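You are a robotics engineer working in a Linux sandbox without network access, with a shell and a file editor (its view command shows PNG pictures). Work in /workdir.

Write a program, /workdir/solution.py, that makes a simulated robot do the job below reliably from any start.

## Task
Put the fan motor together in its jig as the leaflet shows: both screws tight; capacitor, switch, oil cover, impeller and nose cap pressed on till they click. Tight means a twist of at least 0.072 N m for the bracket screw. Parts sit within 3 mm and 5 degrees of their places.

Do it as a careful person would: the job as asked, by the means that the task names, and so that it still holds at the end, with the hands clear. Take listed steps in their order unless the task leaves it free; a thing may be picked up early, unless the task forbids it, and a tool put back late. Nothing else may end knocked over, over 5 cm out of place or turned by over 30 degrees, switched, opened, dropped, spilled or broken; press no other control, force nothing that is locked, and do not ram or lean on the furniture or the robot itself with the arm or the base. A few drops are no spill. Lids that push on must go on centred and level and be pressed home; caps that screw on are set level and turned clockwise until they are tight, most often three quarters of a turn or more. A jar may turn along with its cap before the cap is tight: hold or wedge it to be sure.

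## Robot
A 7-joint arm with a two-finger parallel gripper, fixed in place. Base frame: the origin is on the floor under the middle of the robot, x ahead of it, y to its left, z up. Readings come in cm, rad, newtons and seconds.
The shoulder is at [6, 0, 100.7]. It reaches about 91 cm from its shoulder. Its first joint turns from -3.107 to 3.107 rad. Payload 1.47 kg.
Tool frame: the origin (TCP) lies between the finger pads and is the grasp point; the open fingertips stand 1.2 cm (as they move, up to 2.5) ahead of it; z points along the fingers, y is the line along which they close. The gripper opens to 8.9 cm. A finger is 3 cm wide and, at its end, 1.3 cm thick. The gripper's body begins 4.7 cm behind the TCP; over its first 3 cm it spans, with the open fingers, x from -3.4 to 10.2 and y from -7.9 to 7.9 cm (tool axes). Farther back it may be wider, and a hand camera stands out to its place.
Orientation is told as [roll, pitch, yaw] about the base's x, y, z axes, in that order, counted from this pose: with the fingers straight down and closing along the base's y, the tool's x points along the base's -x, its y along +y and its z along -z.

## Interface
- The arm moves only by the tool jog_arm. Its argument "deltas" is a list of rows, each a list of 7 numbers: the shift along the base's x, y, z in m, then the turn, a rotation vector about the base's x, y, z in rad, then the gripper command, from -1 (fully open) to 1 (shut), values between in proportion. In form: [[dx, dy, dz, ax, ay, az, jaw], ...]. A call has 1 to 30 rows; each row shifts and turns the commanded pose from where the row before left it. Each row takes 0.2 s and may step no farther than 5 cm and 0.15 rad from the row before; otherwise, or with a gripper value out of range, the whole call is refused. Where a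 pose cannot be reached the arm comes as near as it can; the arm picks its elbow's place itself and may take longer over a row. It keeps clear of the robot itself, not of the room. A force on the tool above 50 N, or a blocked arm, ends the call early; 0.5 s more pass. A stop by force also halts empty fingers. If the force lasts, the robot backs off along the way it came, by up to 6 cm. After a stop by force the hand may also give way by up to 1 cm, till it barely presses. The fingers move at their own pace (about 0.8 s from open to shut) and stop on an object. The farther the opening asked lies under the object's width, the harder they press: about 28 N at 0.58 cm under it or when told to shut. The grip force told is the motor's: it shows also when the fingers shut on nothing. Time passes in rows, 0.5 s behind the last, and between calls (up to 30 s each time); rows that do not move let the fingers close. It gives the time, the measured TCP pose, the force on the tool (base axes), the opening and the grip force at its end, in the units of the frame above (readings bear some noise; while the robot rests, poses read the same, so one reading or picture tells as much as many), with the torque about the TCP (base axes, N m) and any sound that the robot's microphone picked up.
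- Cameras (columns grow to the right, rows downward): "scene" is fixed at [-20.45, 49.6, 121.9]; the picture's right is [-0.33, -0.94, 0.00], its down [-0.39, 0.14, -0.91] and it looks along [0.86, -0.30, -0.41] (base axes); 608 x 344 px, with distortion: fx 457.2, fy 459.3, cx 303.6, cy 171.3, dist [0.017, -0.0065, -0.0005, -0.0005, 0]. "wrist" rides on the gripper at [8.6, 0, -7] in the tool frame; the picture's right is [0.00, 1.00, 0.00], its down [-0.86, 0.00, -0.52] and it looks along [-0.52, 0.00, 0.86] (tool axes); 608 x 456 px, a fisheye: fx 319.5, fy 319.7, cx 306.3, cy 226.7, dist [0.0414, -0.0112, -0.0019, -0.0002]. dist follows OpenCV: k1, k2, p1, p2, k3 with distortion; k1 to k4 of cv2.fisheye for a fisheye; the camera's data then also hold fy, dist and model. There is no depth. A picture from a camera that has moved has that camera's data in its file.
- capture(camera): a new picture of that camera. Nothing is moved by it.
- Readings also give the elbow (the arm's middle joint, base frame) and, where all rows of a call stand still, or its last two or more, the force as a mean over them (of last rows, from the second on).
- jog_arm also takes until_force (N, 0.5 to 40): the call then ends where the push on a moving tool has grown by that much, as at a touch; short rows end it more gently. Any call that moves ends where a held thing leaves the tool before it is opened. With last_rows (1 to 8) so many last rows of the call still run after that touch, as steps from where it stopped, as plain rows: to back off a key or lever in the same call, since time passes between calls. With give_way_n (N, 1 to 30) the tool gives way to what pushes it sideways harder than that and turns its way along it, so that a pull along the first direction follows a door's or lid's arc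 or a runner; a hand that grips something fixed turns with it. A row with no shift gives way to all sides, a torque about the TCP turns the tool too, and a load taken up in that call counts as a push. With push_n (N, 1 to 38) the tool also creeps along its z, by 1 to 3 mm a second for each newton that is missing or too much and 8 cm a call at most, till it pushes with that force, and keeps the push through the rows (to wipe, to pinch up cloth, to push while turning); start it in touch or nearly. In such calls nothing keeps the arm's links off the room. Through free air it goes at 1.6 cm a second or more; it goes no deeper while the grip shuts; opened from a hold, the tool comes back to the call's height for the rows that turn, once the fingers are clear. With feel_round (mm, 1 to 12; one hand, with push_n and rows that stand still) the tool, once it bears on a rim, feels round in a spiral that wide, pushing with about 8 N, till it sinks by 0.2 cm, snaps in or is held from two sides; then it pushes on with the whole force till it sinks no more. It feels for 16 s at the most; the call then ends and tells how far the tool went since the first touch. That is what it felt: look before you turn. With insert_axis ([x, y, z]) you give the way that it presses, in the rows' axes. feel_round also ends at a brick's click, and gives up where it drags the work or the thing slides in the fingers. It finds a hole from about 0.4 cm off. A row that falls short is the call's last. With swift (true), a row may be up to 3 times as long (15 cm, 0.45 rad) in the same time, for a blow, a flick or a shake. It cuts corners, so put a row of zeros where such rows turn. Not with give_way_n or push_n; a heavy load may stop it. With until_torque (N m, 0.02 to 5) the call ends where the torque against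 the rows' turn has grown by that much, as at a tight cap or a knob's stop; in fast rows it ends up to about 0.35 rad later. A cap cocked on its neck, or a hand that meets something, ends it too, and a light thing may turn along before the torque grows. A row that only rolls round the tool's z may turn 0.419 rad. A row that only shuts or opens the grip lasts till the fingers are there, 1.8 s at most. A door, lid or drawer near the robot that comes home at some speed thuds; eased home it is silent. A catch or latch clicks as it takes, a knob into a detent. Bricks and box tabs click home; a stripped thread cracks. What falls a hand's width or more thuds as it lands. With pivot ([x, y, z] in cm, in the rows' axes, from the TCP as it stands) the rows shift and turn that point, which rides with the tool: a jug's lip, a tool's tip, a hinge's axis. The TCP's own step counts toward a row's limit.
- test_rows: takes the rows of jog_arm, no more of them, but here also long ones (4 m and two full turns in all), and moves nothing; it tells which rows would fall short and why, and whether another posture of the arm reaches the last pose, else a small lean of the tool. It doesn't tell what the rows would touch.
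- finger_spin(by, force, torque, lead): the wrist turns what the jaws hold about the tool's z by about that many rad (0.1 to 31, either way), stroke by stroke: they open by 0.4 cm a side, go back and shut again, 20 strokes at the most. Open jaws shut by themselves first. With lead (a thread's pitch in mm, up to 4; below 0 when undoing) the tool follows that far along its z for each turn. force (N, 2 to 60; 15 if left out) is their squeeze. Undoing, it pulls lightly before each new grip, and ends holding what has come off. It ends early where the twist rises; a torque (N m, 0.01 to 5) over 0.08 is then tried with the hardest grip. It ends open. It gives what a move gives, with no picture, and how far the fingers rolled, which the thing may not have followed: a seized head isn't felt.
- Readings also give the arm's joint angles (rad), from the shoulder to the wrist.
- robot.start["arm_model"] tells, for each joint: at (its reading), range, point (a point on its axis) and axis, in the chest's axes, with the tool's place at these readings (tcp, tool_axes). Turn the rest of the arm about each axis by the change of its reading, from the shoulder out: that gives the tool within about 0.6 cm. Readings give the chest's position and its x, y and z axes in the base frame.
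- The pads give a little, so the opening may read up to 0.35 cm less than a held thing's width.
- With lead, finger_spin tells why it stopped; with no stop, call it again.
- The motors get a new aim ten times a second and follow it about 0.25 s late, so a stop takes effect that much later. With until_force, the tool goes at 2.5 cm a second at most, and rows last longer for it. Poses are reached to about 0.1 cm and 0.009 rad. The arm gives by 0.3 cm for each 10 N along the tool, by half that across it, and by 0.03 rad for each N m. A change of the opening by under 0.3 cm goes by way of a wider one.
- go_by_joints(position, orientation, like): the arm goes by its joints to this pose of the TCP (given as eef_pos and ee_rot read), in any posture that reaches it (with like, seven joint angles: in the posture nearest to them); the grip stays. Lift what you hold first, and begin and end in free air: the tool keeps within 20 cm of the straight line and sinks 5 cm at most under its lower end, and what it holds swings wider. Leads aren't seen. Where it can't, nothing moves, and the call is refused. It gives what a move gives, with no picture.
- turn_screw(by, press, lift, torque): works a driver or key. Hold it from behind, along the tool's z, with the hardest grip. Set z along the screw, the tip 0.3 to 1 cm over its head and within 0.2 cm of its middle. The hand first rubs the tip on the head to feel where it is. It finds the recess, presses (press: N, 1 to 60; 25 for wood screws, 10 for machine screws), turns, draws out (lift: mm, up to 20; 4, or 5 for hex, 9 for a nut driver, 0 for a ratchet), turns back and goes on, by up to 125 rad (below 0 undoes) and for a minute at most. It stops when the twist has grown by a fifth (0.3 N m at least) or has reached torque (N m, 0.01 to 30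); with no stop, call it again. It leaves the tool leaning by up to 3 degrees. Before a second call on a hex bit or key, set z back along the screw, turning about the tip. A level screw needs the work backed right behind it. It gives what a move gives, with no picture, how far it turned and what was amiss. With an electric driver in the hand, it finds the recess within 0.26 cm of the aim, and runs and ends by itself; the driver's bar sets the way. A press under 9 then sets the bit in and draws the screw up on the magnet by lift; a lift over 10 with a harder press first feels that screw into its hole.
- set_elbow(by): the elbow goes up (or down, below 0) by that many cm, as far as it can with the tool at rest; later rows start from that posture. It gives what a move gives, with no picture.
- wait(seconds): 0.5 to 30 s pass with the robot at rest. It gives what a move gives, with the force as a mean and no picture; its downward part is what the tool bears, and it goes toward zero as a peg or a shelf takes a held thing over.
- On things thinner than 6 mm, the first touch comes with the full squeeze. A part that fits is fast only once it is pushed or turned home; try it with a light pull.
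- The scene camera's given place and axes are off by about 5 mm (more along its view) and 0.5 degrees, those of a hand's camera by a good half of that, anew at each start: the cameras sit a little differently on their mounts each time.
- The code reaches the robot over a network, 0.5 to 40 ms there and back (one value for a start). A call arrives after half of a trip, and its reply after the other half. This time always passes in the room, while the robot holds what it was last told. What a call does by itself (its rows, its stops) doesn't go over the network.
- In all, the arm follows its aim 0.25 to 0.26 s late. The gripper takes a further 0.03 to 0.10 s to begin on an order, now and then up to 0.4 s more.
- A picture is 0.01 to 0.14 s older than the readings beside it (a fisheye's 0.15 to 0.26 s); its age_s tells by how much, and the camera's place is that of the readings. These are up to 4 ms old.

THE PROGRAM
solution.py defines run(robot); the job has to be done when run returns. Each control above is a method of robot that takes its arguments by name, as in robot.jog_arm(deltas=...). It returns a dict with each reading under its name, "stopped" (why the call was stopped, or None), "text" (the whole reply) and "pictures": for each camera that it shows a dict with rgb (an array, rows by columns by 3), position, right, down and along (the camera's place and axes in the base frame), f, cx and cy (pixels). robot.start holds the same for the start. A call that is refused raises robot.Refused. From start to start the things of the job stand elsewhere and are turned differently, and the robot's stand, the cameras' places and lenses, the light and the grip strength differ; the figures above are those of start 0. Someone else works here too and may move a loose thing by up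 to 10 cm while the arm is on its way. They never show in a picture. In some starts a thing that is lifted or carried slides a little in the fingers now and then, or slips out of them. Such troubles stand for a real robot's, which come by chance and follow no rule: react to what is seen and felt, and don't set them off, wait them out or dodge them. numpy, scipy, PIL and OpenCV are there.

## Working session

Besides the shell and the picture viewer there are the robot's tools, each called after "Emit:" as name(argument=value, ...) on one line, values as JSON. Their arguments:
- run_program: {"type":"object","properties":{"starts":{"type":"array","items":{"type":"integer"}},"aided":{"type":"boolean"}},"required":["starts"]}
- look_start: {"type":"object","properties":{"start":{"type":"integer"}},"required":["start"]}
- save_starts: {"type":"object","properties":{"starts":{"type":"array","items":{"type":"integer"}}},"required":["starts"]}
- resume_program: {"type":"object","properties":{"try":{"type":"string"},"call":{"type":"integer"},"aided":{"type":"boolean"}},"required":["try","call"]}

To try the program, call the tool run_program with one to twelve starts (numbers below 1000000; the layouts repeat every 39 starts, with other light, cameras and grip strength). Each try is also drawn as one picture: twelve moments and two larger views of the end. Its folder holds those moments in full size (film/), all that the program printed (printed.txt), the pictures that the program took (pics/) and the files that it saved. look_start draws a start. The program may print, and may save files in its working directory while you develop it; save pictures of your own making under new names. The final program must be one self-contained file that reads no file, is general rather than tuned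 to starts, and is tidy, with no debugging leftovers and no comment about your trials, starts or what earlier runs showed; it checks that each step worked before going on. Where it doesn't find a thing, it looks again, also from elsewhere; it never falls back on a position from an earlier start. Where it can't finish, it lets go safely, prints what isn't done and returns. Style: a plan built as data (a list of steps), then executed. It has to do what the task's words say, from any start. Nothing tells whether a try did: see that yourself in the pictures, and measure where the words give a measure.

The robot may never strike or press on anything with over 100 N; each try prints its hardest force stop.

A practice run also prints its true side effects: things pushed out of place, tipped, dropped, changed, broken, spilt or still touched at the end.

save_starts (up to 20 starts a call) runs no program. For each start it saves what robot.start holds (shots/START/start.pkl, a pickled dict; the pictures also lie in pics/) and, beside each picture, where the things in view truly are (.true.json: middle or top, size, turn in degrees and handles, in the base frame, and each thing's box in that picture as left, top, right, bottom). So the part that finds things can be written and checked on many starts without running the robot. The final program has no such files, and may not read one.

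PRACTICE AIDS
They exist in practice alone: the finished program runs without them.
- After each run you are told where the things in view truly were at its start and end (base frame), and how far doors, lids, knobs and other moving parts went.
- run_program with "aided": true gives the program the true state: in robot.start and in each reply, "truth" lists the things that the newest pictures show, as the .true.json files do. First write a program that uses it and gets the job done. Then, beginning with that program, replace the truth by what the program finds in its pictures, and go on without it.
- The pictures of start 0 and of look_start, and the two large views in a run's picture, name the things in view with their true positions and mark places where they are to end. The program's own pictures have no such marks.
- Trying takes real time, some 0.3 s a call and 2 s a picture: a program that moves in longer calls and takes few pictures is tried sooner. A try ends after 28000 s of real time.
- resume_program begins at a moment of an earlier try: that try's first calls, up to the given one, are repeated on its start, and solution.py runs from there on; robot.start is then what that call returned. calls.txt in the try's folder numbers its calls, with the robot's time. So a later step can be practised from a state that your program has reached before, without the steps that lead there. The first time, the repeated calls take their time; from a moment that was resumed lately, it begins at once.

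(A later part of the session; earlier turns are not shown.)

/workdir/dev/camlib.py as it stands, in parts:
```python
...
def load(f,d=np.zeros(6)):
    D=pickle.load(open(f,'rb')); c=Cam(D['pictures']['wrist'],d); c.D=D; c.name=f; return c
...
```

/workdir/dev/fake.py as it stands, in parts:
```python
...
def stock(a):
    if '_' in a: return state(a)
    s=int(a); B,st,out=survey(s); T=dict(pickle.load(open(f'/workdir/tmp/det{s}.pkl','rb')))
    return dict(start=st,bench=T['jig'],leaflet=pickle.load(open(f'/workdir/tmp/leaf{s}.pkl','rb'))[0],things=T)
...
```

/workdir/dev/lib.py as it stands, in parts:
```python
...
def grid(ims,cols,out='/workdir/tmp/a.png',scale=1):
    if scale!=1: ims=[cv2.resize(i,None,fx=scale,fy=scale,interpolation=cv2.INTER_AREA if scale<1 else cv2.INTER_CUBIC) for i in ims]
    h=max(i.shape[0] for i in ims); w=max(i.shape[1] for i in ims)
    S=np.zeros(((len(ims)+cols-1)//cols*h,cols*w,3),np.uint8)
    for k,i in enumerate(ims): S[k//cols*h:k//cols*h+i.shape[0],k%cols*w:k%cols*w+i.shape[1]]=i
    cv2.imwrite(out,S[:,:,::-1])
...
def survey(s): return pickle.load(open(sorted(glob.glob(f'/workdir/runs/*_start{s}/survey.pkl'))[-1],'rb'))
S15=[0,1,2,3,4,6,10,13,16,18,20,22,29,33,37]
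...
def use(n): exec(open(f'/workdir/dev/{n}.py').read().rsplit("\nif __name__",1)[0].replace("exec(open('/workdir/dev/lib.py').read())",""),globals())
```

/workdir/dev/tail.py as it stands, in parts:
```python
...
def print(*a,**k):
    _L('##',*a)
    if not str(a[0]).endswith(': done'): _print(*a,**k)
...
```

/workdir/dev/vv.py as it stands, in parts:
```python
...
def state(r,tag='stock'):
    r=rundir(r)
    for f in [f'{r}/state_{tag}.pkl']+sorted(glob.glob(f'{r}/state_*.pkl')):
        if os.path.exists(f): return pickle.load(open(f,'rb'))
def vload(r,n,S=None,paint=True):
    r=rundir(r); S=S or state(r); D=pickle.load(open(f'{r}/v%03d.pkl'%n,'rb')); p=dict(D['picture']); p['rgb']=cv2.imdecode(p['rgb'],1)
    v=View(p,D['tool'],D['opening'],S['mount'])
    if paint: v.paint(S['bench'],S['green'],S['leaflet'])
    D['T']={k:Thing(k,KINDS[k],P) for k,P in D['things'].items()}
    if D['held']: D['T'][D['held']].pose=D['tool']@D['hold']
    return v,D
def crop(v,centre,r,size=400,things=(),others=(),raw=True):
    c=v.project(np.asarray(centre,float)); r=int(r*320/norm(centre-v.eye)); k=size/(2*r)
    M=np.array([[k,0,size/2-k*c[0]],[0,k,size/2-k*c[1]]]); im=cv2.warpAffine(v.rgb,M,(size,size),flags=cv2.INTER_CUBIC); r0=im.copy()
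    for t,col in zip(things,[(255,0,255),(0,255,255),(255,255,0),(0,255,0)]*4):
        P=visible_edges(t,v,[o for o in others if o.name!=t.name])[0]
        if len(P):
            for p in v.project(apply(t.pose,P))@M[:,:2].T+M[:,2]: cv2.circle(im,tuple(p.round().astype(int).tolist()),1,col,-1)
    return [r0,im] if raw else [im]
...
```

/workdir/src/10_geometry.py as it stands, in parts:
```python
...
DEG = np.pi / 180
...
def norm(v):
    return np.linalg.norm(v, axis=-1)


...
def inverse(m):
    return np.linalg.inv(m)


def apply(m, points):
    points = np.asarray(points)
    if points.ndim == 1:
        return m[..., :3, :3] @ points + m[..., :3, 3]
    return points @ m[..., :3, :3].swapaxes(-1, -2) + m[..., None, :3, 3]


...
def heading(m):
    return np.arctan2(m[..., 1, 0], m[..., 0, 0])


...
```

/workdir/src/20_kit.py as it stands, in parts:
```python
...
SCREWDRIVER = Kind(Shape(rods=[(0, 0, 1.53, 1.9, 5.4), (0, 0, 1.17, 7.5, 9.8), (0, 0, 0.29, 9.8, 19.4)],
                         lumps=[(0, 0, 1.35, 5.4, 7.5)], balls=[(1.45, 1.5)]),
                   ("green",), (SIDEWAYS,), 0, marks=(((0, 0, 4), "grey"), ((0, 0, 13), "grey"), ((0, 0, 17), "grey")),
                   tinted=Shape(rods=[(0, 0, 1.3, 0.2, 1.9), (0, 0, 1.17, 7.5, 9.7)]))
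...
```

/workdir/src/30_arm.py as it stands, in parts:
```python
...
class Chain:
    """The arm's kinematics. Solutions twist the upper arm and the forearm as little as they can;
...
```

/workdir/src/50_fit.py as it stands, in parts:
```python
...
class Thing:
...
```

```bash
cd /workdir; cat src/60_grips.py; cat dev/lg.sh dev/ed.py dev/vv.py; ls runs | tail -20; nproc; free -g
```

```text
# ---------------------------------------------------------------- choosing grips

@dataclass(eq=False)
class Faces:
    """Two opposite faces by which a part can be held. They lie along the y of a frame, a width apart,
    and reach so far along its x and its z."""
    frame: np.ndarray
    width: float
    reach: tuple
    cost: float = 0.0
    rough: bool = False         # good for moving the part, not for fitting it


def sides(width, low, high, half=0.0, yaw=0, x=0.0, cost=0.0):
    return Faces(pose((x, 0, (low + high) / 2), yaw=yaw * DEG), width, (half, (high - low) / 2), cost)


def ends(height, reach, cost=1.0):
    return [Faces(pose(EZ * height / 2, turn(way * DEG * EX)), height, reach, cost) for way in (90, -90)]


FACES = {
    FOOT: [sides(1.18, 2.3, 5.5, 0, yaw, x, 0.6 * abs(np.cos(yaw * DEG))) for x in (-4, 4) for yaw in range(0, 360, 30)],
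    CAPACITOR: [sides(3.36, 0.8, 3.05, 0.6, 90), sides(1.42, 0.8, 3.05, 1.55), *ends(3.17, (0.7, 0), 2.0)],
    SWITCH: [sides(2.0, 0.8, 2.55, 0.65, 90), sides(1.5, 0.8, 2.55, 0.9), *ends(3.17, (0.5, 0), 2.0)],
    PLAIN_BUSH: [sides(1.74, 0.05, 1.55), *ends(1.6, (0.6, 0.6))],
    STATOR: [sides(5.58, 0.55, 3.0, 0, yaw, cost=abs(yaw) / 150) for yaw in range(-45, 46, 15)],
    ROTOR: [sides(0.98, 4.0, 7.25), sides(0.58, 7.5, 10.5, cost=0.5), sides(2.7, 1.7, 3.75)],
    SPACER: [sides(1.6, 0.05, 0.97), *ends(1.02, (0.55, 0.55))],
    TOP_BRACKET: [sides(3.0, 0.6, 1.28, 4.8)] + [Faces(pose(0.97 * EZ, turn(roll * DEG * EX)), 3.08, (4.8, 0.1), 1.0, True)
                                                 for roll in (-14, -11, 11, 14)],
    SCREW: [sides(0.88, 1.65, 1.97), *ends(1.99, (0.15, 0.15))],
    FLANGED_BUSH: [sides(2.5, 0.95, 1.66), *ends(1.71, (0.6, 0.6))],
    OIL_COVER: [sides(3.2, 0.05, 1.17), *ends(1.22, (1.1, 1.1))],
    IMPELLER: [sides(3.2, 1.2, 2.13, 0, yaw) for yaw in range(0, 120, 15)],
    NOSE_CAP: [sides(2.22, 0.05, 1.15)],
}


class Grips:
    """The tool poses, in a part's axes, that hold it by two faces. Each comes from one of a ring of ways."""

    def __init__(self, kind, faces):
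        self.width, tip, frame, (half, rise) = faces.width, fingertip(faces.width), faces.frame, faces.reach
        self.endwise, self.rough = abs(frame[2, 1]) > 0.5, faces.rough
        count = 1 if self.endwise and not kind.folds else 48
        self.ways = frame @ pose(axes=aimed(0.0, np.arange(count) * 7.5 * DEG)) @ pose(-tip * EZ)
        patch = lattice(*[span(-r, r, 0.15 if min(half, rise) > 0.2 else 0.04) for r in (half, 0, rise)])
        patch, skin = (apply(inverse(self.ways), p).astype(np.float32) for p in (apply(frame, patch), kind.shape.skin(0.2)))
        aside = np.array([0, 0.4, 0.8, 1.05, 1.28, *np.arange(1.7, max(half, rise) + 1.2, 0.6)])
        aside = np.unique(np.r_[aside, -aside])
        across = np.abs(skin[:, None, :, 0] - aside[:, None])
        wider = (across < 1.65) & (np.abs(np.abs(skin[:, None, :, 1]) - faces.width / 2 - 2.5) < 2.46)
        deepest = np.minimum(np.where(wider, skin[:, None, :, 2], 99).min(2) - tip - 0.08,
                             np.where(across < 4, skin[:, None, :, 2], 99).min(2) + 4)
        way, column, bite = lattice(range(count), range(len(aside)), np.arange(-10, 12)).T
        shift = np.c_[aside[column], 0 * bite, 0.15 * bite].astype(np.float32)
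        x, behind = patch[way, :, 0] - shift[:, :1], tip + shift[:, 2:] - patch[way, :, 2]
        within = np.minimum(1.5 - np.abs(x), np.minimum(behind, 3.2 - behind))
        covered = (within > 0.02) / ((within > 0.02).sum(1, keepdims=True) + 1e-9)
        middle = [(covered * c).sum(1) for c in (x, behind)]
        length = np.sqrt(12 * sum((covered * (c - m[:, None]) ** 2).sum(1) for c, m in zip((x, behind), middle)))
        weight_at = apply(inverse(self.ways), kind.middle)[way] - shift
        lever = np.hypot(weight_at[:, 0] - middle[0], tip - weight_at[:, 2] - middle[1])
        secure = within.max(1)
        kept = (secure > 0.14) & (length > 0.2) & (behind.min(1) < 0.5) & (shift[:, 2] < deepest[way, column])
        self.way, self.poses = way[kept], self.ways[way[kept]] @ pose(shift[kept])
        self.cost = (0.2 / secure[kept].clip(0, 0.7) + 0.35 / length[kept] + 0.12 * lever[kept]
                     + 0.1 * np.abs(shift[kept, 0]) + faces.cost)


@cache
def grips_of(kind):
    return [Grips(kind, faces) for faces in FACES[kind]]


@dataclass(frozen=True)
class Fit:
    """How the open hand fits round a part: each finger's gap, the margin kept, and how far the hand
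    stands off the part's middle, so that one finger draws the part in."""
    gap: float
    margin: float
    cost: float
    aside: float = 0.0

    def opening(self, width):
        return round(min(WIDE_OPEN, width + 2 * (self.gap + abs(self.aside))), 2)

    @cache
    def swept(self, width):
        """Points that the hand passes as it comes along the tool's z and closes: tips, palm and fingers."""
        apart = fingers(self.opening(width)).skin(0.5)
        points = np.r_[apart, fingers(width).skin(0.5), apart[::2] - 2.5 * EZ]
        if self.aside:
            points = np.r_[points, fingers(round(width + self.gap + abs(self.aside), 2)).skin(0.5)]
        tips = points[points[:, 2] > fingertip(self.opening(width)) - 0.2]
        return [p + self.aside * EY for p in (tips, PALM.skin(1.3), points)]


FITS = [Fit(0.2, 0.1, 1.0), Fit(0.35, 0.2, 0.4), Fit(0.6, 0.4, 0.0)]
DRAWING_FITS = [Fit(0.3, 0.1, 1.2 + 0.4 * abs(aside), aside) for aside in (-0.8, 0.8, -1.5, 1.5)]


class Site:
    """A pose of a part among its neighbours, where it is to be taken or let go."""

    def __init__(self, kind, place, relief, chain, fits=FITS):
        if not kind.folds:
            level = cross(EZ, place[:3, 2])
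            side = unit(level if norm(level) > 0.1 else cross(place[:3, 2], relief.bench[:3, 0]))
            place = pose(place[:3, 3], np.c_[cross(side, place[:3, 2]), side, place[:3, 2]])
        self.poses = place @ pose(yaw=np.arange(0, 360, 360 / (kind.folds or 24)) * DEG)
        self.kind, self.relief, self.chain, self.fits, self.reach, self.tried = kind, relief, chain, fits, {}, {}

    def reach_costs(self, grips):
        """For each way and each of the part's like poses: how awkward it is for the arm."""
        if grips not in self.reach:
            tools = self.poses @ grips.ways[:, None]
            lean = np.arccos((-tools[..., 2, 2]).clip(-1, 1))
            steepest = 98 if self.poses[0, 2, 3] > TABLE + 5 else 68
            fair = (lean < steepest * DEG) & (np.abs(tools[..., 2, 1]) < 0.75) & (tools[..., 2, 0] > -0.8)
            costs = np.full(lean.shape, np.inf)
            if fair.any():
                outward = unit((self.poses[0, :3, 3] - self.chain.shoulder) * (1, 1, 0))
                backed = np.outer(4 * (-tools[fair][:, :3, 2] @ outward).clip(0), outward)
                joints, strain = self.chain.strains(tools[fair])
                strain = np.maximum(strain, self.chain.strains(shifted(tools[fair], 3 * EZ + backed), joints)[1])
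                free = self.relief.headroom(np.eye(4), self.chain.link_points(joints), 0.8) > 0.5
                costs[fair] = np.where(free, 0.7 * lean[fair] ** 2 + 0.6 * tools[fair][:, 2, 1] ** 2 + strain, np.inf)
            self.reach[grips] = costs
        return self.reach[grips]

    def best(self, grips, index):
        """For some of the grips: the least cost here, with the like pose and the fit that give it."""
        known = self.tried.setdefault(grips, np.full((len(grips.cost), 3), np.nan))
        new = index[np.isnan(known[index, 0])]
        reach = self.reach_costs(grips)[grips.way[new]]
        costs, fits = np.full(reach.shape, np.inf), np.zeros(reach.shape)
        for number, fit in enumerate(self.fits):
            roomier = 0 < number < len(FITS)
            rows, columns = np.nonzero(np.isfinite(costs) if roomier else np.isfinite(reach) & np.isinf(costs))
            tools = self.poses[columns] @ grips.poses[new[rows]]
            tips, palm, swept = fit.swept(grips.width)
            for points, margin, above in ((tips, fit.margin, 0.1), (palm, 2 * fit.margin, 0.3), (swept, fit.margin, 0.1)):
                free = self.relief.headroom(tools, points, margin) > above
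                rows, columns, tools = rows[free], columns[free], tools[free]
            if fit.aside:
                drawn = shifted(self.poses[columns], fit.aside * tools[:, :3, 1])
                free = (self.relief.headroom(drawn, self.kind.shape.skin(0.5)) > -0.1) & (np.abs(tools[:, 2, 1]) < 0.05)
                rows, columns = rows[free], columns[free]
            costs[rows, columns], fits[rows, columns] = reach[rows, columns] + fit.cost, number
        which = costs.argmin(1)
        known[new] = np.c_[costs.min(1), which, fits[np.arange(len(new)), which]]
        return known[index].T


@dataclass
class Transfer:
    """A grip that serves at two sites, with the part's poses and the hand's fits there."""
    cost: float = np.inf
    grips: Grips = None
    index: int = 0
    poses: tuple = ()
    fits: tuple = ()

    @property
    def grip(self):
        return self.grips.poses[self.index]


def best_transfer(kind, start, end, bound=np.inf, shunned=(), exact=False):
    """The cheapest grip that takes a part from one site to another. Grips like the shunned ones cost more."""
    found = Transfer(bound)
    for grips in grips_of(kind):
        if grips.cost.min() > found.cost or (exact and grips.rough):
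            continue
        extra = grips.cost + sum(0.6 * (norm(turn_between(grips.poses, old)) < 0.1) for old in shunned)
        least = extra + sum(site.reach_costs(grips).min(1)[grips.way] for site in (start, end))
        order, batch = np.argsort(least), 600 // len(start.poses)
        for row in range(0, len(order), batch):
            index = order[row:row + batch]
            index = index[least[index] < found.cost]
            if not len(index):
                break
            index = index[np.isfinite(start.best(grips, index)[0])]
            both = [site.best(grips, index) for site in (start, end)]
            total = extra[index] + both[0][0] + both[1][0]
            if len(index) and total.min() < found.cost:
                i = total.argmin()
                found = Transfer(total[i], grips, index[i], [s.poses[int(e[1, i])] for s, e in zip((start, end), both)],
                                 [s.fits[int(e[2, i])] for s, e in zip((start, end), both)])
    return found if found.grips else Transfer()


def spare_sites(kind, relief, chain, avoided=(), rests=None):
    """Lists of sites, each on a free stretch of the bench near the jig, for the ways in which a part can lie."""
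    if rests is None:
        rests = [shortest_turn(down, -EZ) for down in kind.downs[:3 if kind is CAPACITOR else 2]]
        rests = [shortest_turn(kind.downs[2], -EZ)] if kind is SCREW else rests
    spots = apply(relief.bench, lattice(np.arange(-24, 25), np.arange(BENCH_FRONT + 4, 18), [0]))
    room = cv2.distanceTransform((relief.heights < 0.1).astype(np.uint8), cv2.DIST_L2, 3) * relief.CELL
    room = room[relief.cells(apply(relief.back, spots))] - 0.7 * kind.size
    merit = room.clip(None, 4) - 0.04 * norm(spots - relief.bench[:3, 3]) - 0.3 * (norm((spots - chain.shoulder)[:, :2]) - 58).clip(0)
    merit -= sum(0.5 * (14 - norm((spots - point)[:, :2])).clip(0) for point in avoided)
    for _ in range(3):
        spot, sites = spots[merit.argmax()], []
        for rest in rests:
            around = 1 if abs(rest[2, 2]) > 0.99 and not kind.folds else 12
            for place in pose(axes=rest, yaw=np.arange(around) * 30 * DEG + heading(relief.bench)):
                place = shifted(place, spot - place[:3, :3] @ kind.middle)
                place = shifted(place, EZ * (TABLE - apply(place, kind.shape.skin(0.1))[:, 2].min()))
                if relief.headroom(place, kind.shape.skin(0.3), 0.6) > -0.1:
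                    sites.append(Site(kind, place, relief, chain))
        merit[norm(spots - spot) < 6] = -99
        yield sites


def plan_transfer(kind, start, seat, shunned=()):
    """The next transfer that brings a part nearer to its seat, and whether it ends there."""
    detour = 1.0
    best, direct = best_transfer(kind, start, seat, shunned=shunned, exact=True), True
    total = best.cost
    for sites in spare_sites(kind, start.relief, start.chain):
        if total < 3.5 + 2 * min(grips.cost.min() for grips in grips_of(kind)):
            break
        for site in sites:
            there = best_transfer(kind, start, site, total - detour - 1, shunned)
            onward = best_transfer(kind, site, seat, total - detour - there.cost, exact=True) if there.grips else there
            if onward.grips:
                best, direct, total = there, False, there.cost + onward.cost + detour
        if best.grips:
            break
    return best, direct
#!/bin/bash
# compact log: lg.sh run [from-pattern]
d=$(ls -d /workdir/runs/$1* | tail -1); sed -e 's/truth-est/te/g' -e 's/  */ /g' -e 's/-0\. /0 /g;s/-0\.]/0]/g;s/\b0\. /0 /g;s/\b0\./\./g' $d/log.txt | grep -v '## .*done$\|last look\|\] [0-9]*s$' | awk -v p="${2:-.}" '$0~p{f=1} f' | awk '{k=$2 $3; if (k==pk && $2=="push") {n++; next}; if(n){print "   (+" n " pushes)"; n=0}; pk=k; print}' | uniq -f1 | cut -c1-${W:-210}
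def sub(f,a,b,n=1):
    f='/workdir/src/'+[x for x in __import__('os').listdir('/workdir/src') if x.startswith(f)][0] if len(f)==2 else f
    s=open(f).read(); assert s.count(a)>=1,(f,a); assert n==0 or s.count(a)==n,(f,a,s.count(a)); open(f,'w').write(s.replace(a,b))
def cut(f,a,b,new):
    f='/workdir/src/'+[x for x in __import__('os').listdir('/workdir/src') if x.startswith(f)][0] if len(f)==2 else f
    s=open(f).read(); assert s.count(a)==1,(a,s.count(a)); i=s.index(a); j=s.index(b,i+1) if b else len(s); open(f,'w').write(s[:i]+new+s[j:])
exec(open('/workdir/dev/lib.py').read())
KINDS={**LOOSE,**{n:k for n,(k,_) in FIXTURES.items()}}
def rundir(r):
    return r if os.path.isdir(r) else sorted(glob.glob(f'/workdir/runs/{r}*'))[-1]
def state(r,tag='stock'):
    r=rundir(r)
    for f in [f'{r}/state_{tag}.pkl']+sorted(glob.glob(f'{r}/state_*.pkl')):
        if os.path.exists(f): return pickle.load(open(f,'rb'))
def vload(r,n,S=None,paint=True):
    r=rundir(r); S=S or state(r); D=pickle.load(open(f'{r}/v%03d.pkl'%n,'rb')); p=dict(D['picture']); p['rgb']=cv2.imdecode(p['rgb'],1)
    v=View(p,D['tool'],D['opening'],S['mount'])
    if paint: v.paint(S['bench'],S['green'],S['leaflet'])
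    D['T']={k:Thing(k,KINDS[k],P) for k,P in D['things'].items()}
    if D['held']: D['T'][D['held']].pose=D['tool']@D['hold']
    return v,D
def crop(v,centre,r,size=400,things=(),others=(),raw=True):
    c=v.project(np.asarray(centre,float)); r=int(r*320/norm(centre-v.eye)); k=size/(2*r)
    M=np.array([[k,0,size/2-k*c[0]],[0,k,size/2-k*c[1]]]); im=cv2.warpAffine(v.rgb,M,(size,size),flags=cv2.INTER_CUBIC); r0=im.copy()
    for t,col in zip(things,[(255,0,255),(0,255,255),(255,255,0),(0,255,0)]*4):
        P=visible_edges(t,v,[o for o in others if o.name!=t.name])[0]
        if len(P):
            for p in v.project(apply(t.pose,P))@M[:,:2].T+M[:,2]: cv2.circle(im,tuple(p.round().astype(int).tolist()),1,col,-1)
    return [r0,im] if raw else [im]
if __name__=='__main__':
    # vv.py run n:name[:radius] ...
    ims=[]; size=int(os.environ.get('SZ',320))
    for a in sys.argv[2:]:
        n,*rest=a.split(':'); v,D=vload(sys.argv[1],int(n),paint=False)
        if not rest: ims.append(cv2.resize(v.rgb,(size,size*3//4),interpolation=cv2.INTER_AREA)); continue
        th=[t for k,t in D['T'].items() if k.startswith(rest[0])][0]
        ims+=crop(v,th.middle,float(rest[1]) if len(rest)>1 else 1.5*th.kind.size,size,[th],D['T'].values(),raw=not os.environ.get('NORAW'))
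    grid(ims,int(os.environ.get('COLS',4)))
032_start18
033_start18
034_start18
034_start3
035_start18
035_start3
035_start5
035_start7
036_start3
037_start18
037_start3
037_start7
037_start8
038_start7
039_start40
039_start42
039_start47
039_start57
040_start42
041_start42
2
               total        used        free      shared  buff/cache   available
Mem:               3           0           3           0           0           3
Swap:              0           0           0
```

```bash
cd /workdir; cat dev/lib.py; cat dev/fake.py; cat dev/par.sh; ls shots | head -3; ls shots/0 shots/0/pics; python - <<'E'
import json
d=json.load(open('/workdir/shots/0/pics/000_scene.true.json'))
T=d if isinstance(d,list) else d.get('things',d)
for t in T:
    if 'screw' in t['name'] or 'jig' in t['name']: print(t)
E
```

```text
import glob,pickle,sys,time,os,json
for _f in sorted(glob.glob('/workdir/src/*.py')): exec(compile(open(_f).read(),_f,'exec'))
np.set_printoptions(suppress=True,precision=3,linewidth=200)
def grid(ims,cols,out='/workdir/tmp/a.png',scale=1):
    if scale!=1: ims=[cv2.resize(i,None,fx=scale,fy=scale,interpolation=cv2.INTER_AREA if scale<1 else cv2.INTER_CUBIC) for i in ims]
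    h=max(i.shape[0] for i in ims); w=max(i.shape[1] for i in ims)
    S=np.zeros(((len(ims)+cols-1)//cols*h,cols*w,3),np.uint8)
    for k,i in enumerate(ims): S[k//cols*h:k//cols*h+i.shape[0],k%cols*w:k%cols*w+i.shape[1]]=i
    cv2.imwrite(out,S[:,:,::-1])
def toolof(D): return pose(D['eef_pos'],Rotation.from_euler('xyz',D['ee_rot']).as_matrix()@Arm.READINGS)
def viewof(D,mount=np.eye(4)): return View(D['pictures']['wrist'],toolof(D),D['gripper_width'],mount)
def survey(s): return pickle.load(open(sorted(glob.glob(f'/workdir/runs/*_start{s}/survey.pkl'))[-1],'rb'))
S15=[0,1,2,3,4,6,10,13,16,18,20,22,29,33,37]
def loaded(s):
    B,st,out=survey(s); m,fp=pickle.load(open(f'/workdir/tmp/cal{s}.pkl','rb'))
    return [viewof(D,m) for D in out],fp,out
def mosaic(views,J,z=0,box=(-42,38,-16,28),ppc=8):
    us=np.arange(box[0],box[1],1/ppc); vs=np.arange(box[3],box[2],-1/ppc); P=apply(J,lattice(vs,us,[z])[:,[1,0,2]]).reshape(len(vs),len(us),3)
    tot=0;cnt=1e-30
    for v in views:
        im,seen=v.flatten(v.rgb.astype(np.float32),P); w=(seen>.99)*np.exp(-norm((P-v.eye)[...,:2])**2/20.,dtype=np.float64)+(seen>.99)*1e-25; tot=tot+im*w[...,None]; cnt=cnt+w
    return np.ascontiguousarray((tot/cnt[...,None]).astype(np.uint8))
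def use(n): exec(open(f'/workdir/dev/{n}.py').read().rsplit("\nif __name__",1)[0].replace("exec(open('/workdir/dev/lib.py').read())",""),globals())
# kinematic dry run of the whole plan from a saved stock: fake.py run|layout
exec(open('/workdir/dev/lib.py').read())
use('vv')
def stock(a):
    if '_' in a: return state(a)
    s=int(a); B,st,out=survey(s); T=dict(pickle.load(open(f'/workdir/tmp/det{s}.pkl','rb')))
    return dict(start=st,bench=T['jig'],leaflet=pickle.load(open(f'/workdir/tmp/leaf{s}.pkl','rb'))[0],things=T)
LINE=[]
class Rb:
    class Refused(Exception): pass
    def __init__(s,st):
        s.start=dict(st); s.ch=Chain(st); s.q=np.array(st['joint angles']); s.T=toolof(st); s.w=8.85; s.n=0
    def rep(s,stop=None):
        s.n+=1
        return {'eef_pos':s.T[:3,3],'ee_rot':Rotation.from_matrix(s.T[:3,:3]@Arm.READINGS).as_euler('xyz'),'joint angles':s.q,'gripper_width':s.w,'text':'','stopped':stop}
    def wait(s,**k): return s.rep()
    def go_by_joints(s,position,orientation,like):
        s.T=pose(position,Rotation.from_euler('xyz',orientation).as_matrix()@Arm.READINGS); s.q=np.array(like); return s.rep()
    def jog_arm(s,deltas,**k):
        for d in deltas: s.T=pose(s.T[:3,3]+np.array(d[:3])*100,turn(d[3:6])@s.T[:3,:3])
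        (q,),(ok,)=s.ch.solve(s.T[None],s.q)
        if not ok: LINE.append('jog!%s %s from %s'%(q.round(2),[f.name for f in __import__('traceback').extract_stack()[-7:-2]],s.q.round(2)))
        s.q=q; s.w=max(4.45*(1-d[6])-.05,s.obj if d[6]==1 else 0); return s.rep()
def dry(a):
    S=stock(a); r=Rb(S['start']); A=Assembly(r); c=A.cell; h=A.hands; t0=time.time()
    c.room=Relief.of_room(S['bench'],c.arm.chain.shoulder,S['leaflet']); c.things={n:Thing(n,KINDS[n],p) for n,p in S['things'].items()}
    class V:
        def __init__(s): s.eye=(c.arm.tool@LENS)[:3,3]
    c.view=V; c.gone=lambda *a:False; h.check_hold=lambda *a:True; globals()['fit']=lambda *a,**k:1
    c.examine=lambda t:bool(c.look_round(t.middle,17+.6*t.kind.size,without=[t]))
    pk=h.pick
    def pick(t,tr):
        r.obj=tr.grips.width; tl=[np.copysign(np.arccos(-(p@tr.grip)[2,2].clip(-1,1)),(p@tr.grip)[2,0])/DEG for p in tr.poses]
        far=norm((tr.poses[1]-c.bench)[:2,3])>7
        if far or tr.cost>2.5: LINE.append('%s%s c%.1f t%.0f/%.0f g%.2f/%.2f'%(t.name[:4],'>spare'*int(far),tr.cost,*tl,tr.fits[0].gap+10*tr.fits[0].aside+100*tr.grips.endwise,tr.fits[1].gap))
        pk(t,tr)
    h.pick=pick
    def sd(place,opening): c.travel(shifted(place,2*EZ)@inverse(c.hold)); c.arm.jog(place@inverse(c.hold)); h.let_go(opening)
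    h.set_down=sd
    h.lower=lambda path,step:[c.arm.jog(p@inverse(c.hold)) for p in path]
    def finish(step):
        t=c.things[step.part]; t.pose=shifted(t.pose,-EZ*step.drop); c.look_round(t.middle,19,without=[t,*c.fitted]); c.fitted.append(t)
        if step.finish=='click': h.press(t,step,A.seat(step))
        return True
    A.finish=finish
    nl=c.next_leg
    def next_leg(g):
        x=nl(g)
        if x[1]<1 or not x[2]: LINE.append('m'*(x[1]<1)+'hub'*(not x[2]))
        return x
    c.next_leg=next_leg
    globals()['print']=lambda *a:LINE.append('##'+str(a[0]))
    c.leave_door(); c.survey()
    for st in PLAN:
        try: A.carry_out(st)
        except Trouble as e: LINE.append('STOP '+str(e)); break
    A.stand_clear()
    L=[x for i,x in enumerate(LINE) if i==0 or LINE[i-1]!=x]
    sys.stdout.write('%s %.0fs %s\n'%(a,time.time()-t0,' | '.join(L)[:600]))
def cellat(run,n,srun=None):
    S=state(srun or run); r=Rb(S['start']); r.obj=0; A=Assembly(r); c=A.cell
    D=pickle.load(open(rundir(run)+'/v%03d.pkl'%n,'rb')); c.room=Relief.of_room(S['bench'],c.arm.chain.shoulder,S['leaflet']); c.things={k:Thing(k,KINDS[k],p) for k,p in D['things'].items()}
    c.fitted=[c.things[k] for k in D['fitted']]; r.T=D['tool']; r.q=r.ch.solve(r.T[None])[0][0]; c.arm.reply=r.rep(); c.arm.aim=r.T; return A,c,r,S
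def links(c,q):
    P=c.arm.chain.forward(q[None])[1][0]; return ' '.join(str(apply(inverse(c.bench),P[i]).round(1)) for i in (3,5,6))
if __name__=='__main__': dry(sys.argv[1])
#!/bin/bash
# usage: par.sh script args...  (two processes)
s=$1; shift; export OMP_NUM_THREADS=1 OPENBLAS_NUM_THREADS=1
printf "%s\n" "$@" | xargs -P2 -n1 python $s
0
1
10
shots/0:
pics
start.pkl

shots/0/pics:
000_scene.json
000_scene.png
000_scene.true.json
000_wrist.json
000_wrist.png
000_wrist.true.json
{'name': 'bracket screw', 'centre': [60.5, 33.8, 75.0], 'size': [0.9, 0.9, 2.0], 'yaw': -50.0, 'tilt': 0, 'foot_top_z': [74.0, 76.0], 'box': [246, 211, 250, 220]}
{'name': 'bracket screw', 'centre': [48.9, 35.5, 75.0], 'size': [0.9, 0.9, 2.0], 'yaw': 104.0, 'tilt': 0, 'foot_top_z': [74.0, 76.0], 'box': [251, 241, 255, 253]}
```

```bash
cd /workdir; cat > tmp/t.py <<'E'
exec(open('/workdir/dev/lib.py').read()); use('vv'); use('fake')
for s in S15+['039_start40','039_start42','039_start47','039_start57','035_start5','037_start7','037_start8']:
    S=stock(str(s)); B=S['bench']; P=S['things'].get('screwdriver')
    if P is None: print(s,'none'); continue
    L=inverse(B)@P; sh=Chain(S['start']).shoulder
    print(s,'butt',L[:3,3].round(1),'dir',L[:3,2].round(2),'base',apply(inverse(B),sh)[:2].round(0),'r jig %.0f'%norm((B[:3,3]-sh)[:2]), 'leaf',np.round(S['leaflet'],2))
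for s in range(0,39,6):
    d=json.load(open(f'/workdir/shots/{s}/pics/000_scene.true.json')); T=d if isinstance(d,list) else d.get('things',d)
    print([t for t in T if 'driver' in t['name']])
E
python tmp/t.py; for r in runs/039_start{42,47,57}; do grep -i 'screw' $r/printed.txt | head -3; done; ls runs/039_start57 | grep -v '^v'
```

```text
0 butt [ 6.8 18.   1.5] dir [ 1.    0.05 -0.  ] base [-16. -55.] r jig 57 leaf [25.4  0.   0. ]
1 butt [ 6.5 16.9  1.5] dir [ 0.99  0.14 -0.  ] base [ -6. -45.] r jig 45 leaf [26.2  -0.01  1.  ]
2 butt [ 6.7 20.3  2.2] dir [ 0.99 -0.1  -0.08] base [  4. -55.] r jig 55 leaf [26.    0.04 -7.  ]
3 butt [ 7.9 18.9  1.5] dir [ 1.   -0.01 -0.  ] base [ -1. -45.] r jig 45 leaf [24.7  -0.01  2.  ]
4 butt [ 7.2 19.5  1.5] dir [ 1.   -0.02 -0.  ] base [ -6. -45.] r jig 45 leaf [25.3   0.01  3.  ]
6 butt [ 7.2 20.1  1.5] dir [ 1.   -0.07 -0.  ] base [ -1. -55.] r jig 55 leaf [25.3   0.04  0.5 ]
10 butt [ 6.  22.2  1.5] dir [ 0.98 -0.21 -0.  ] base [-24. -44.] r jig 50 leaf [26.1   0.03 -0.5 ]
13 butt [ 7.2 21.5  1.5] dir [ 1.  0. -0.] base [  4. -55.] r jig 55 leaf [25.4  0.   0. ]
16 butt [ 6.2 20.2  2. ] dir [ 1.    0.02 -0.03] base [-11. -50.] r jig 51 leaf [25.5   0.01 -1.  ]
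18 butt [ 7.5 19.   1.5] dir [ 0.99 -0.16 -0.  ] base [ -6. -50.] r jig 50 leaf [25.4  0.   0. ]
20 butt [ 6.2 17.9  1.5] dir [ 1. -0. -0.] base [ -6. -55.] r jig 55 leaf [25.3   0.03 -1.  ]
22 butt [ 6.1 16.5  1.5] dir [ 1.   -0.03 -0.  ] base [ -6. -45.] r jig 45 leaf [25.4  0.   0. ]
29 butt [ 7.5 18.8  1.5] dir [ 1.    0.07 -0.  ] base [-11. -45.] r jig 46 leaf [26.   -0.02  0.5 ]
33 butt [ 8.  17.7  1.8] dir [ 1.   -0.01  0.02] base [-16. -50.] r jig 52 leaf [25.5  -0.03 -2.5 ]
37 butt [ 6.5 18.2  1.5] dir [ 1.   -0.02 -0.  ] base [ -6. -55.] r jig 55 leaf [25.4  0.   0. ]
039_start40 butt [ 6.5 17.   1.5] dir [ 0.99  0.14 -0.  ] base [ -6. -45.] r jig 45 leaf [26.3  -0.01  1.  ]
039_start42 butt [ 7.9 18.9  1.5] dir [ 1.   -0.01 -0.  ] base [ -1. -45.] r jig 45 leaf [24.7  -0.01  2.  ]
039_start47 butt [ 7.3 18.4  1.5] dir [1.   0.03 0.  ] base [-11. -55.] r jig 56 leaf [25.9   0.02 -1.  ]
039_start57 butt [ 7.6 19.   1.5] dir [ 0.99 -0.17 -0.  ] base [ -6. -50.] r jig 50 leaf [25.5   0.01  0.  ]
035_start5 butt [ 6.7 18.5  1.5] dir [ 1.   -0.01  0.  ] base [-11. -50.] r jig 51 leaf [25.1  0.   2. ]
037_start7 butt [ 6.  17.4  1.5] dir [1.   0.01 0.  ] base [ -1. -40.] r jig 40 leaf [25.2   0.01 -0.5 ]
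037_start8 butt [ 7.3 18.3  2. ] dir [ 1.    0.04 -0.03] base [-11. -55.] r jig 56 leaf [25.8   0.02 -1.  ]
[]
[]
[]
[{'name': 'green cross screwdriver', 'centre': [70.0, 30.9, 75.5], 'size': [20.4, 3.4, 3.1], 'yaw': -53.0, 'tilt': 0, 'foot_top_z': [74.0, 77.1], 'handles': [[66.6, 35.5, 75.5]], 'box': [231, 182, 290, 207]}]
[{'name': 'green cross screwdriver', 'centre': [59.4, 35.8, 75.5], 'size': [20.4, 3.4, 3.1], 'yaw': -48.0, 'tilt': 0, 'foot_top_z': [74.0, 77.1], 'handles': [[55.6, 40.0, 75.5]], 'box': [218, 168, 261, 205]}]
[{'name': 'green cross screwdriver', 'centre': [70.9, 31.5, 75.5], 'size': [20.4, 3.4, 3.1], 'yaw': -43.0, 'tilt': 0, 'foot_top_z': [74.0, 77.1], 'handles': [[66.7, 35.4, 75.5]], 'box': [235, 206, 280, 231]}]
[{'name': 'green cross screwdriver', 'centre': [69.5, 29.7, 75.5], 'size': [20.4, 3.4, 3.1], 'yaw': -49.0, 'tilt': 0, 'foot_top_z': [74.0, 77.1], 'handles': [[65.7, 34.0, 75.5]], 'box': [219, 182, 268, 209]}]
first screw: stopped in row 7: the held thing left the tool; the commanded pose is now the measured one
second screw: stopped in row 9: the held thing left the tool; the commanded pose is now the measured one
second screw: stopped in row 5: the held thing left the tool; the commanded pose is now the measured one
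second screw: the second screw does not go in
calls.txt
film
film.png
log.txt
pics
printed.txt
solution.py
state_capacitor.pkl
state_first_screw.pkl
state_flanged_bush.pkl
state_foot_bracket.pkl
state_impeller.pkl
state_nose_cap.pkl
state_oil_cover.pkl
state_plain_bush.pkl
state_rotor.pkl
state_second_screw.pkl
state_spacer.pkl
state_stator.pkl
state_stock.pkl
state_switch.pkl
state_top_bracket.pkl
```

```bash
cd /workdir; W=170 dev/lg.sh 039_start40 | head -70
```

```text
 [45] examine stator v15 True .35 [-15.66 10.19 1.77] tilt .0 te [.04 .04 .03] tilt 0
 [53] examine rotor v17 False .11 [24.51 18.16 1.78] tilt 75.1 te [ .36 -.56 -.86] tilt 90
 [60] examine rotor v19 False .12 [24.37 18.7 3.83] tilt .0 te [ .84 .16 -4. ] tilt 90
 [67] examine rotor v21 False .14 [23.89 15.38 3.83] tilt .0 te [ 3.53 2.17 -4. ] tilt 90
 [75] examine rotor v23 False .08 [25.18 24.03 1.35] tilt 90.0 te [-2.36 -2.1 -.05] tilt 90
 [81] examine foot bracket v25 True .49 [-23.37 -2.16 1.02] tilt .0 te [-.07 -.09 .01] tilt 0
 [81] pick foot bracket cost 1.2 w 1.18 tilts [0, 0] gaps .6 .0 .6 to [0 0 1.2] q7 [-2.5 .3]
 [92] hold v27 w 1.21 True steady .78 slid .76 swung .47 moved [0 0 0] [ 0 0 0] tilt .1 te [-.02 -.09 -.04] tilt 0
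 [96] hold v28 w 1.21 True steady .78 slid .76 swung .52 moved [-.01 .01 0 ] [ 0 0 -.1] tilt .1 te [.08 .11 .02] tilt 0
 [99] lower 1 touches [ .04 .04 0 ] F[0 0 0] -> -.00
 [108] inspect v30 foot bracket -.04 score .50 [ .02 .08 -.04] tilt .2 te [.02 .08 .05] tilt 0 foot [.02 .08]
 [114] examine switch v32 True .42 [ 8.14 10.65 .75] tilt 90.0 te [ .04 -.06 -.05] tilt 90
 [114] pick switch cost 3.4 w 3.17 tilts [0, 0] gaps .35 .0 .6 to [-12.14 -3.92 .75] q7 [-2.1 -.9]
 [125] hold v34 w 3.11 True steady .63 slid .71 swung .75 moved [-.04 .03 0 ] [0 0 -.1] tilt 90.0 te [-.02 -.05 .05] tilt 90
 [130] hold v35 w 3.11 True steady .71 slid .74 swung .75 moved [-.03 0 0 ] [ 0 0 .] tilt 89.9 te [-.04 .01 -.02] tilt 90
 [141] examine switch v37 True .51 [-13.02 -5.42 .75] tilt 90.0 te [ 0 .01 -.05] tilt 90
 [141] pick switch cost 1.7 w 2.00 tilts [60, -30] gaps .6 .0 .6 to [0 4.68 1.8 ] q7 [ .2 -.1]
 [153] hold v39 w 2.01 True steady .66 slid .72 swung .68 moved [-.02 .01 -.04] [ 0 0 0] tilt 90.0 te [ 0 -.01 -.03] tilt 90
 [159] hold v40 w 2.01 True steady .72 slid .75 swung .74 moved [-.01 .01 0 ] [0 0 0] tilt .1 te [ .03 .03 -.05] tilt 1
 [165] push 9 .72 -> sank .27
 [166] ['heard: snap']
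 [166] push 20 .66 -> sank .27
 [166] lower 3 touches [.04 .02 .52] F[ 0 -1 0] | [0 .01 .26] F[-1 0 0] | [ .04 0 -.01] F[-1 -1 1] -> -.01
 [175] inspect v42 switch -.04 score .38 [ .04 .01 -.04] tilt .8 te [ .04 .01 -.05] tilt 1 foot [.01 .09]
 [183] examine capacitor v44 True .48 [17.88 -2.02 .71] tilt 90.0 te [ 0 0 -.01] tilt 90
 [183] pick capacitor cost .5 w 3.36 tilts [0, 0] gaps .6 .0 .6 to [-11.37 -6.34 .71] q7 [ 1. -.9]
 [193] hold v46 w 3.40 True steady .52 slid .53 swung .61 moved [-.03 .02 0 ] [ 0 0 0] tilt 90.0 te [ .09 0 -.02] tilt 90
 [198] hold v47 w 3.40 True steady .62 slid .62 swung .66 moved [-.01 .01 0 ] [ 0 0 0] tilt 90.0 te [-.04 -.01 -.03] tilt 90
 [209] examine capacitor v49 True .49 [-13.05 -5.34 .71] tilt 90.0 te [ .01 -.06 -.01] tilt 90
 [209] pick capacitor cost 2.8 w 3.36 tilts [68, -22] gaps .6 .0 .6 to [ .01 -4.41 1.8 ] q7 [2.6 2. ]
 [222] hold v51 w 3.39 True steady .63 slid .64 swung .63 moved [-.01 .01 -.02] [ 0 0 0] tilt 90.0 te [ .01 -.04 -.03] tilt 90
 [227] POSTURE v52 [ .4 -.1 .3 2.8 .8 0 2.4] [ .8 -.1 0 2.8 .6 0 2.5]
 [227] hold v52 w 3.39 True steady .67 slid .80 swung .65 moved [-.02 .02 .01] [0 0 0] tilt .1 te [ .02 .01 -.05] tilt 1
 [231] push 9 .82 -> sank .29
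 [232] ['heard: snap']
 [232] push 20 .74 -> sank .28
 [232] lower 3 touches [-.03 -.03 .62] F[0 0 1] | [-.05 0 .34] F[-1 0 0] | [0 -.02 .06] F[-2 0 3] -> .06
 [241] inspect v54 capacitor .07 score .21 [.04 0 .07] tilt .6 te [-.04 .05 -.06] tilt 0 foot [.02 .12]
 [247] examine plain bush v56 True .63 [ 2.58 -9.37 .8 ] tilt .0 te [ 0 -.04 0 ] tilt 0
 [247] pick plain bush cost 1.0 w 1.74 tilts [0, 0] gaps .6 .0 .6 to [.02 .12 1.6 ] q7 [0 1.4]
 [259] hold v58 w 1.77 True steady .72 slid .72 swung .80 moved [-.03 0 0 ] [ 0 0 .] tilt .0 te [.04 .06 .01] tilt 0
 [264] hold v59 w 1.77 True steady .74 slid .70 swung .77 moved [-.02 .01 0 ] [0 0 0] tilt .2 te [ .04 0 -.03] tilt 0
 [281] lower 5 touches [.01 .02 .65] F[0 1 0] | [-.01 -.03 .65] F[0 0 0] | [ .01 0 .64] F[1 0 0] | [ .09 -.02 .7 ] F[-1 0 0] | [-.05 .04 0 ] F[0 0 0] -> .00
 [291] inspect v61 plain bush .01 score .52 [0 0 .01] tilt 1.3 te [ .01 .03 -.01] tilt 0 foot [.01 .11]
 [298] examine stator v63 True .36 [-15.66 10.19 1.77] tilt .0 te [.04 .04 .03] tilt 0
 [298] pick stator cost 1.4 w 5.58 tilts [-15, -15] gaps .6 .0 .6 to [.01 .11 2.55] q7 [-.4 -.7]
 [310] hold v65 w 5.60 True steady .69 slid .54 swung .58 moved [-.01 .01 0 ] [0 0 -.1] tilt .2 te [ .01 .06 -.04] tilt 0
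 [314] hold v66 w 5.60 True steady .70 slid .55 swung .56 moved [0 .01 0 ] [0 0 0] tilt .1 te [ .02 .05 -.01] tilt 0
 [321] lower 1 touches [ .04 -.07 -.05] F[ 0 0 -2] -> -.05
 [330] inspect v68 stator -.02 score .21 [ .03 -.05 -.02] tilt .6 te [ .01 -.02 -.01] tilt 0 foot [.01 .12]
 [374] examine rotor v81 False .14 [24.67 17.89 2.27] tilt 89.7 te [ .17 -.11 -.98] tilt 90
 [381] examine rotor v83 False .16 [24.65 15.53 3.83] tilt .0 te [ 2.89 2.59 -4. ] tilt 90
 [388] examine rotor v85 False .13 [23.96 18.82 5.04] tilt .0 te [ 1.04 -.22 -5.21] tilt 90
 [396] examine rotor v87 False .19 [24.67 20.82 3.83] tilt .0 te [-.87 -1.13 -4. ] tilt 90
 [436] examine rotor v100 False .13 [24.75 18.05 1.65] tilt 81.6 te [ .08 -.22 -.57] tilt 90
 [443] examine rotor v102 False .16 [24.11 15.41 3.83] tilt .0 te [ 3.35 2.29 -4. ] tilt 90
 [450] examine rotor v104 False .11 [24.92 15.87 1.34] tilt 98.9 te [3.4 3.65 .19] tilt 90
 [457] examine rotor v106 False .16 [23.99 17.38 3.83] tilt .0 te [ 2.04 .82 -4. ] tilt 90
 [457] ## rotor: the rotor is not to be found
 [504] examine rotor v119 False .11 [24.73 17.99 2. ] tilt 67.8 te [ .19 -.11 -1.26] tilt 90
 [511] examine rotor v121 False .16 [24.56 15.57 3.83] tilt .0 te [ 2.92 2.51 -4. ] tilt 90
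 [517] examine rotor v123 False .10 [24.03 18.91 5.01] tilt .0 te [ .93 -.23 -5.18] tilt 90
 [526] examine rotor v125 False .21 [24.71 21.38 3.83] tilt .0 te [-1.29 -1.5 -4. ] tilt 90
 [566] examine rotor v138 False .13 [24.56 18.04 1.8 ] tilt 77.5 te [ .35 -.42 -.82] tilt 90
 [575] examine rotor v140 False .10 [23.83 16.84 2.44] tilt 50.3 te [ 3.34 .28 -2.08] tilt 90
 [582] examine rotor v142 False .16 [23.31 14.72 3.12] tilt 38.4 te [ 5.32 2.18 -2.98] tilt 90
 [589] examine rotor v144 False .11 [24.52 15.56 3.83] tilt .0 te [ 2.96 2.48 -4. ] tilt 90
 [589] ## rotor: the rotor is not to be found
 [635] examine rotor v157 False .14 [24.79 18.04 1.74] tilt 79.7 te [ .01 -.12 -.71] tilt 90
 [642] examine rotor v159 False .16 [24.65 15.57 3.83] tilt .0 te [ 2.86 2.56 -4. ] tilt 90
```

```bash
cd /workdir; cat > tmp/t.py <<'E'
exec(open('/workdir/dev/lib.py').read()); use('vv')
ims=[];S=state('039_start40')
for n in (16,17,80,81,99,100):
    v,D=vload('039_start40',n,S,paint=False)
    t=[t for t in D['truth'] if t['name']=='rotor']
    if t: c=np.array(t[0]['centre']); tt=t[0]
    ims+=crop(v,c,9,330,raw=False)
print(tt,apply(inverse(S['bench']),c), heading(S['bench'])/DEG)
grid(ims,3)
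E
python tmp/t.py
```

```text
{'name': 'rotor', 'centre': [73.0, 23.7, 75.3], 'size': [2.7, 2.7, 10.6], 'yaw': 135.0, 'tilt': 90, 'foot_top_z': [73.5, 77.2]} [24.855 19.406  1.3  ] -45.050728701887046
```

View /workdir/tmp/a.png

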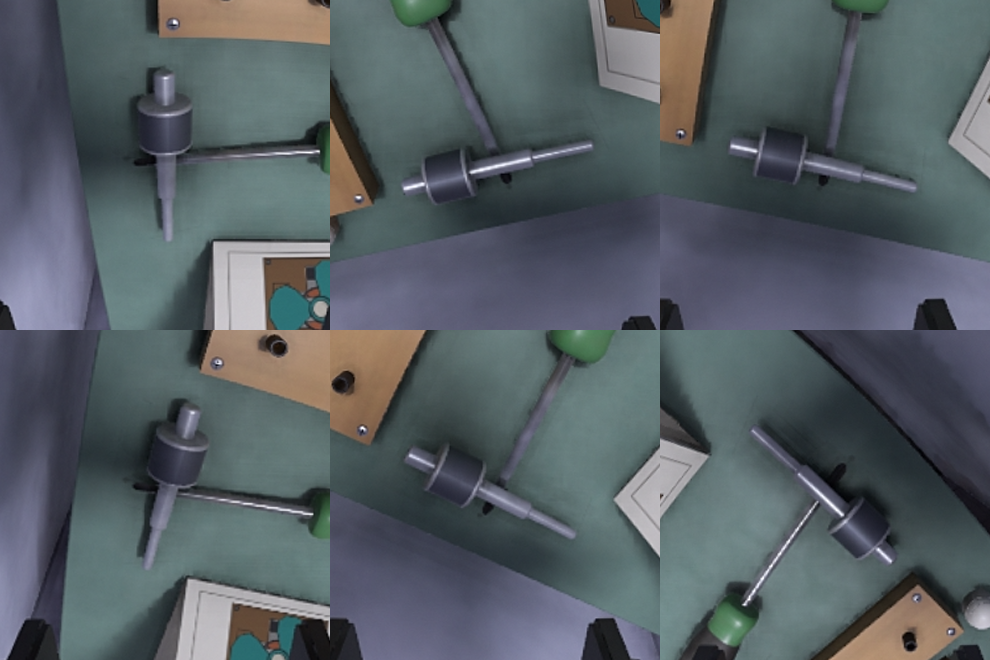

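```bash
cd /workdir; cat > tmp/t.py <<'E'
exec(open('/workdir/dev/lib.py').read()); use('vv')
for s in S15:
    B,st,out=survey(s); T={t['name']:t for D in out for t in D['truth']}
    d=T.get('green cross screwdriver'); r=T.get('rotor')
    print(s,d and (d['centre'],d['tilt'],d['foot_top_z'],d['size']), r and r['tilt'] and (r['centre'],r['tilt'],r['foot_top_z']))
ims=[];S=state('039_start40')
for n in (16,17,100):
    v,D=vload('039_start40',n,S,paint=False); th=D['T']['screwdriver']
    ims+=crop(v,apply(th.pose,(0,0,10)),12,400,[th],raw=False)
S=state('039_start57')
for n in (6,7,11):
    v,D=vload('039_start57',n,S,paint=False); th=Thing('s',SCREWDRIVER,S['things']['screwdriver'])
    ims+=crop(v,apply(th.pose,(0,0,10)),12,400,[th],raw=False)
grid(ims,3)
E
python tmp/t.py
```

```text
0 ([81.0, 28.7, 75.5], 0, [74.0, 77.1], [20.4, 3.4, 3.1]) 0
1 ([66.5, 28.9, 75.5], 1, [73.8, 77.2], [20.4, 3.4, 3.1]) ([73.0, 23.7, 75.3], 90, [73.5, 77.2])
2 ([67.3, 43.5, 75.5], 0, [74.0, 77.1], [20.4, 3.4, 3.1]) 0
3 ([64.5, 31.6, 75.5], 0, [74.0, 77.1], [20.4, 3.4, 3.1]) 0
4 ([67.6, 28.9, 75.5], 1, [73.7, 77.3], [20.4, 3.4, 3.1]) ([70.0, 27.3, 75.8], 83, [73.8, 77.8])
6 ([71.4, 39.7, 75.5], 0, [74.0, 77.1], [20.4, 3.4, 3.1]) 0
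10 ([46.1, 64.2, 75.5], 0, [74.0, 77.1], [20.4, 3.4, 3.1]) 0
13 ([69.5, 44.7, 75.5], 0, [74.0, 77.1], [20.4, 3.4, 3.1]) 0
16 ([75.1, 30.6, 75.5], 1, [73.7, 77.3], [20.4, 3.4, 3.1]) ([76.7, 28.0, 75.6], 86, [73.6, 77.6])
18 ([70.0, 30.9, 75.5], 0, [74.0, 77.1], [20.4, 3.4, 3.1]) 0
20 ([73.2, 35.7, 75.5], 0, [74.0, 77.1], [20.4, 3.4, 3.1]) 0
22 ([64.7, 27.5, 75.5], 0, [74.0, 77.1], [20.4, 3.4, 3.1]) 0
29 ([71.7, 25.3, 75.5], 0, [74.0, 77.1], [20.4, 3.4, 3.1]) 0
33 ([77.7, 23.6, 75.5], 0, [74.0, 77.1], [20.4, 3.4, 3.1]) 0
37 ([73.2, 35.7, 75.5], 0, [74.0, 77.1], [20.4, 3.4, 3.1]) 0
```

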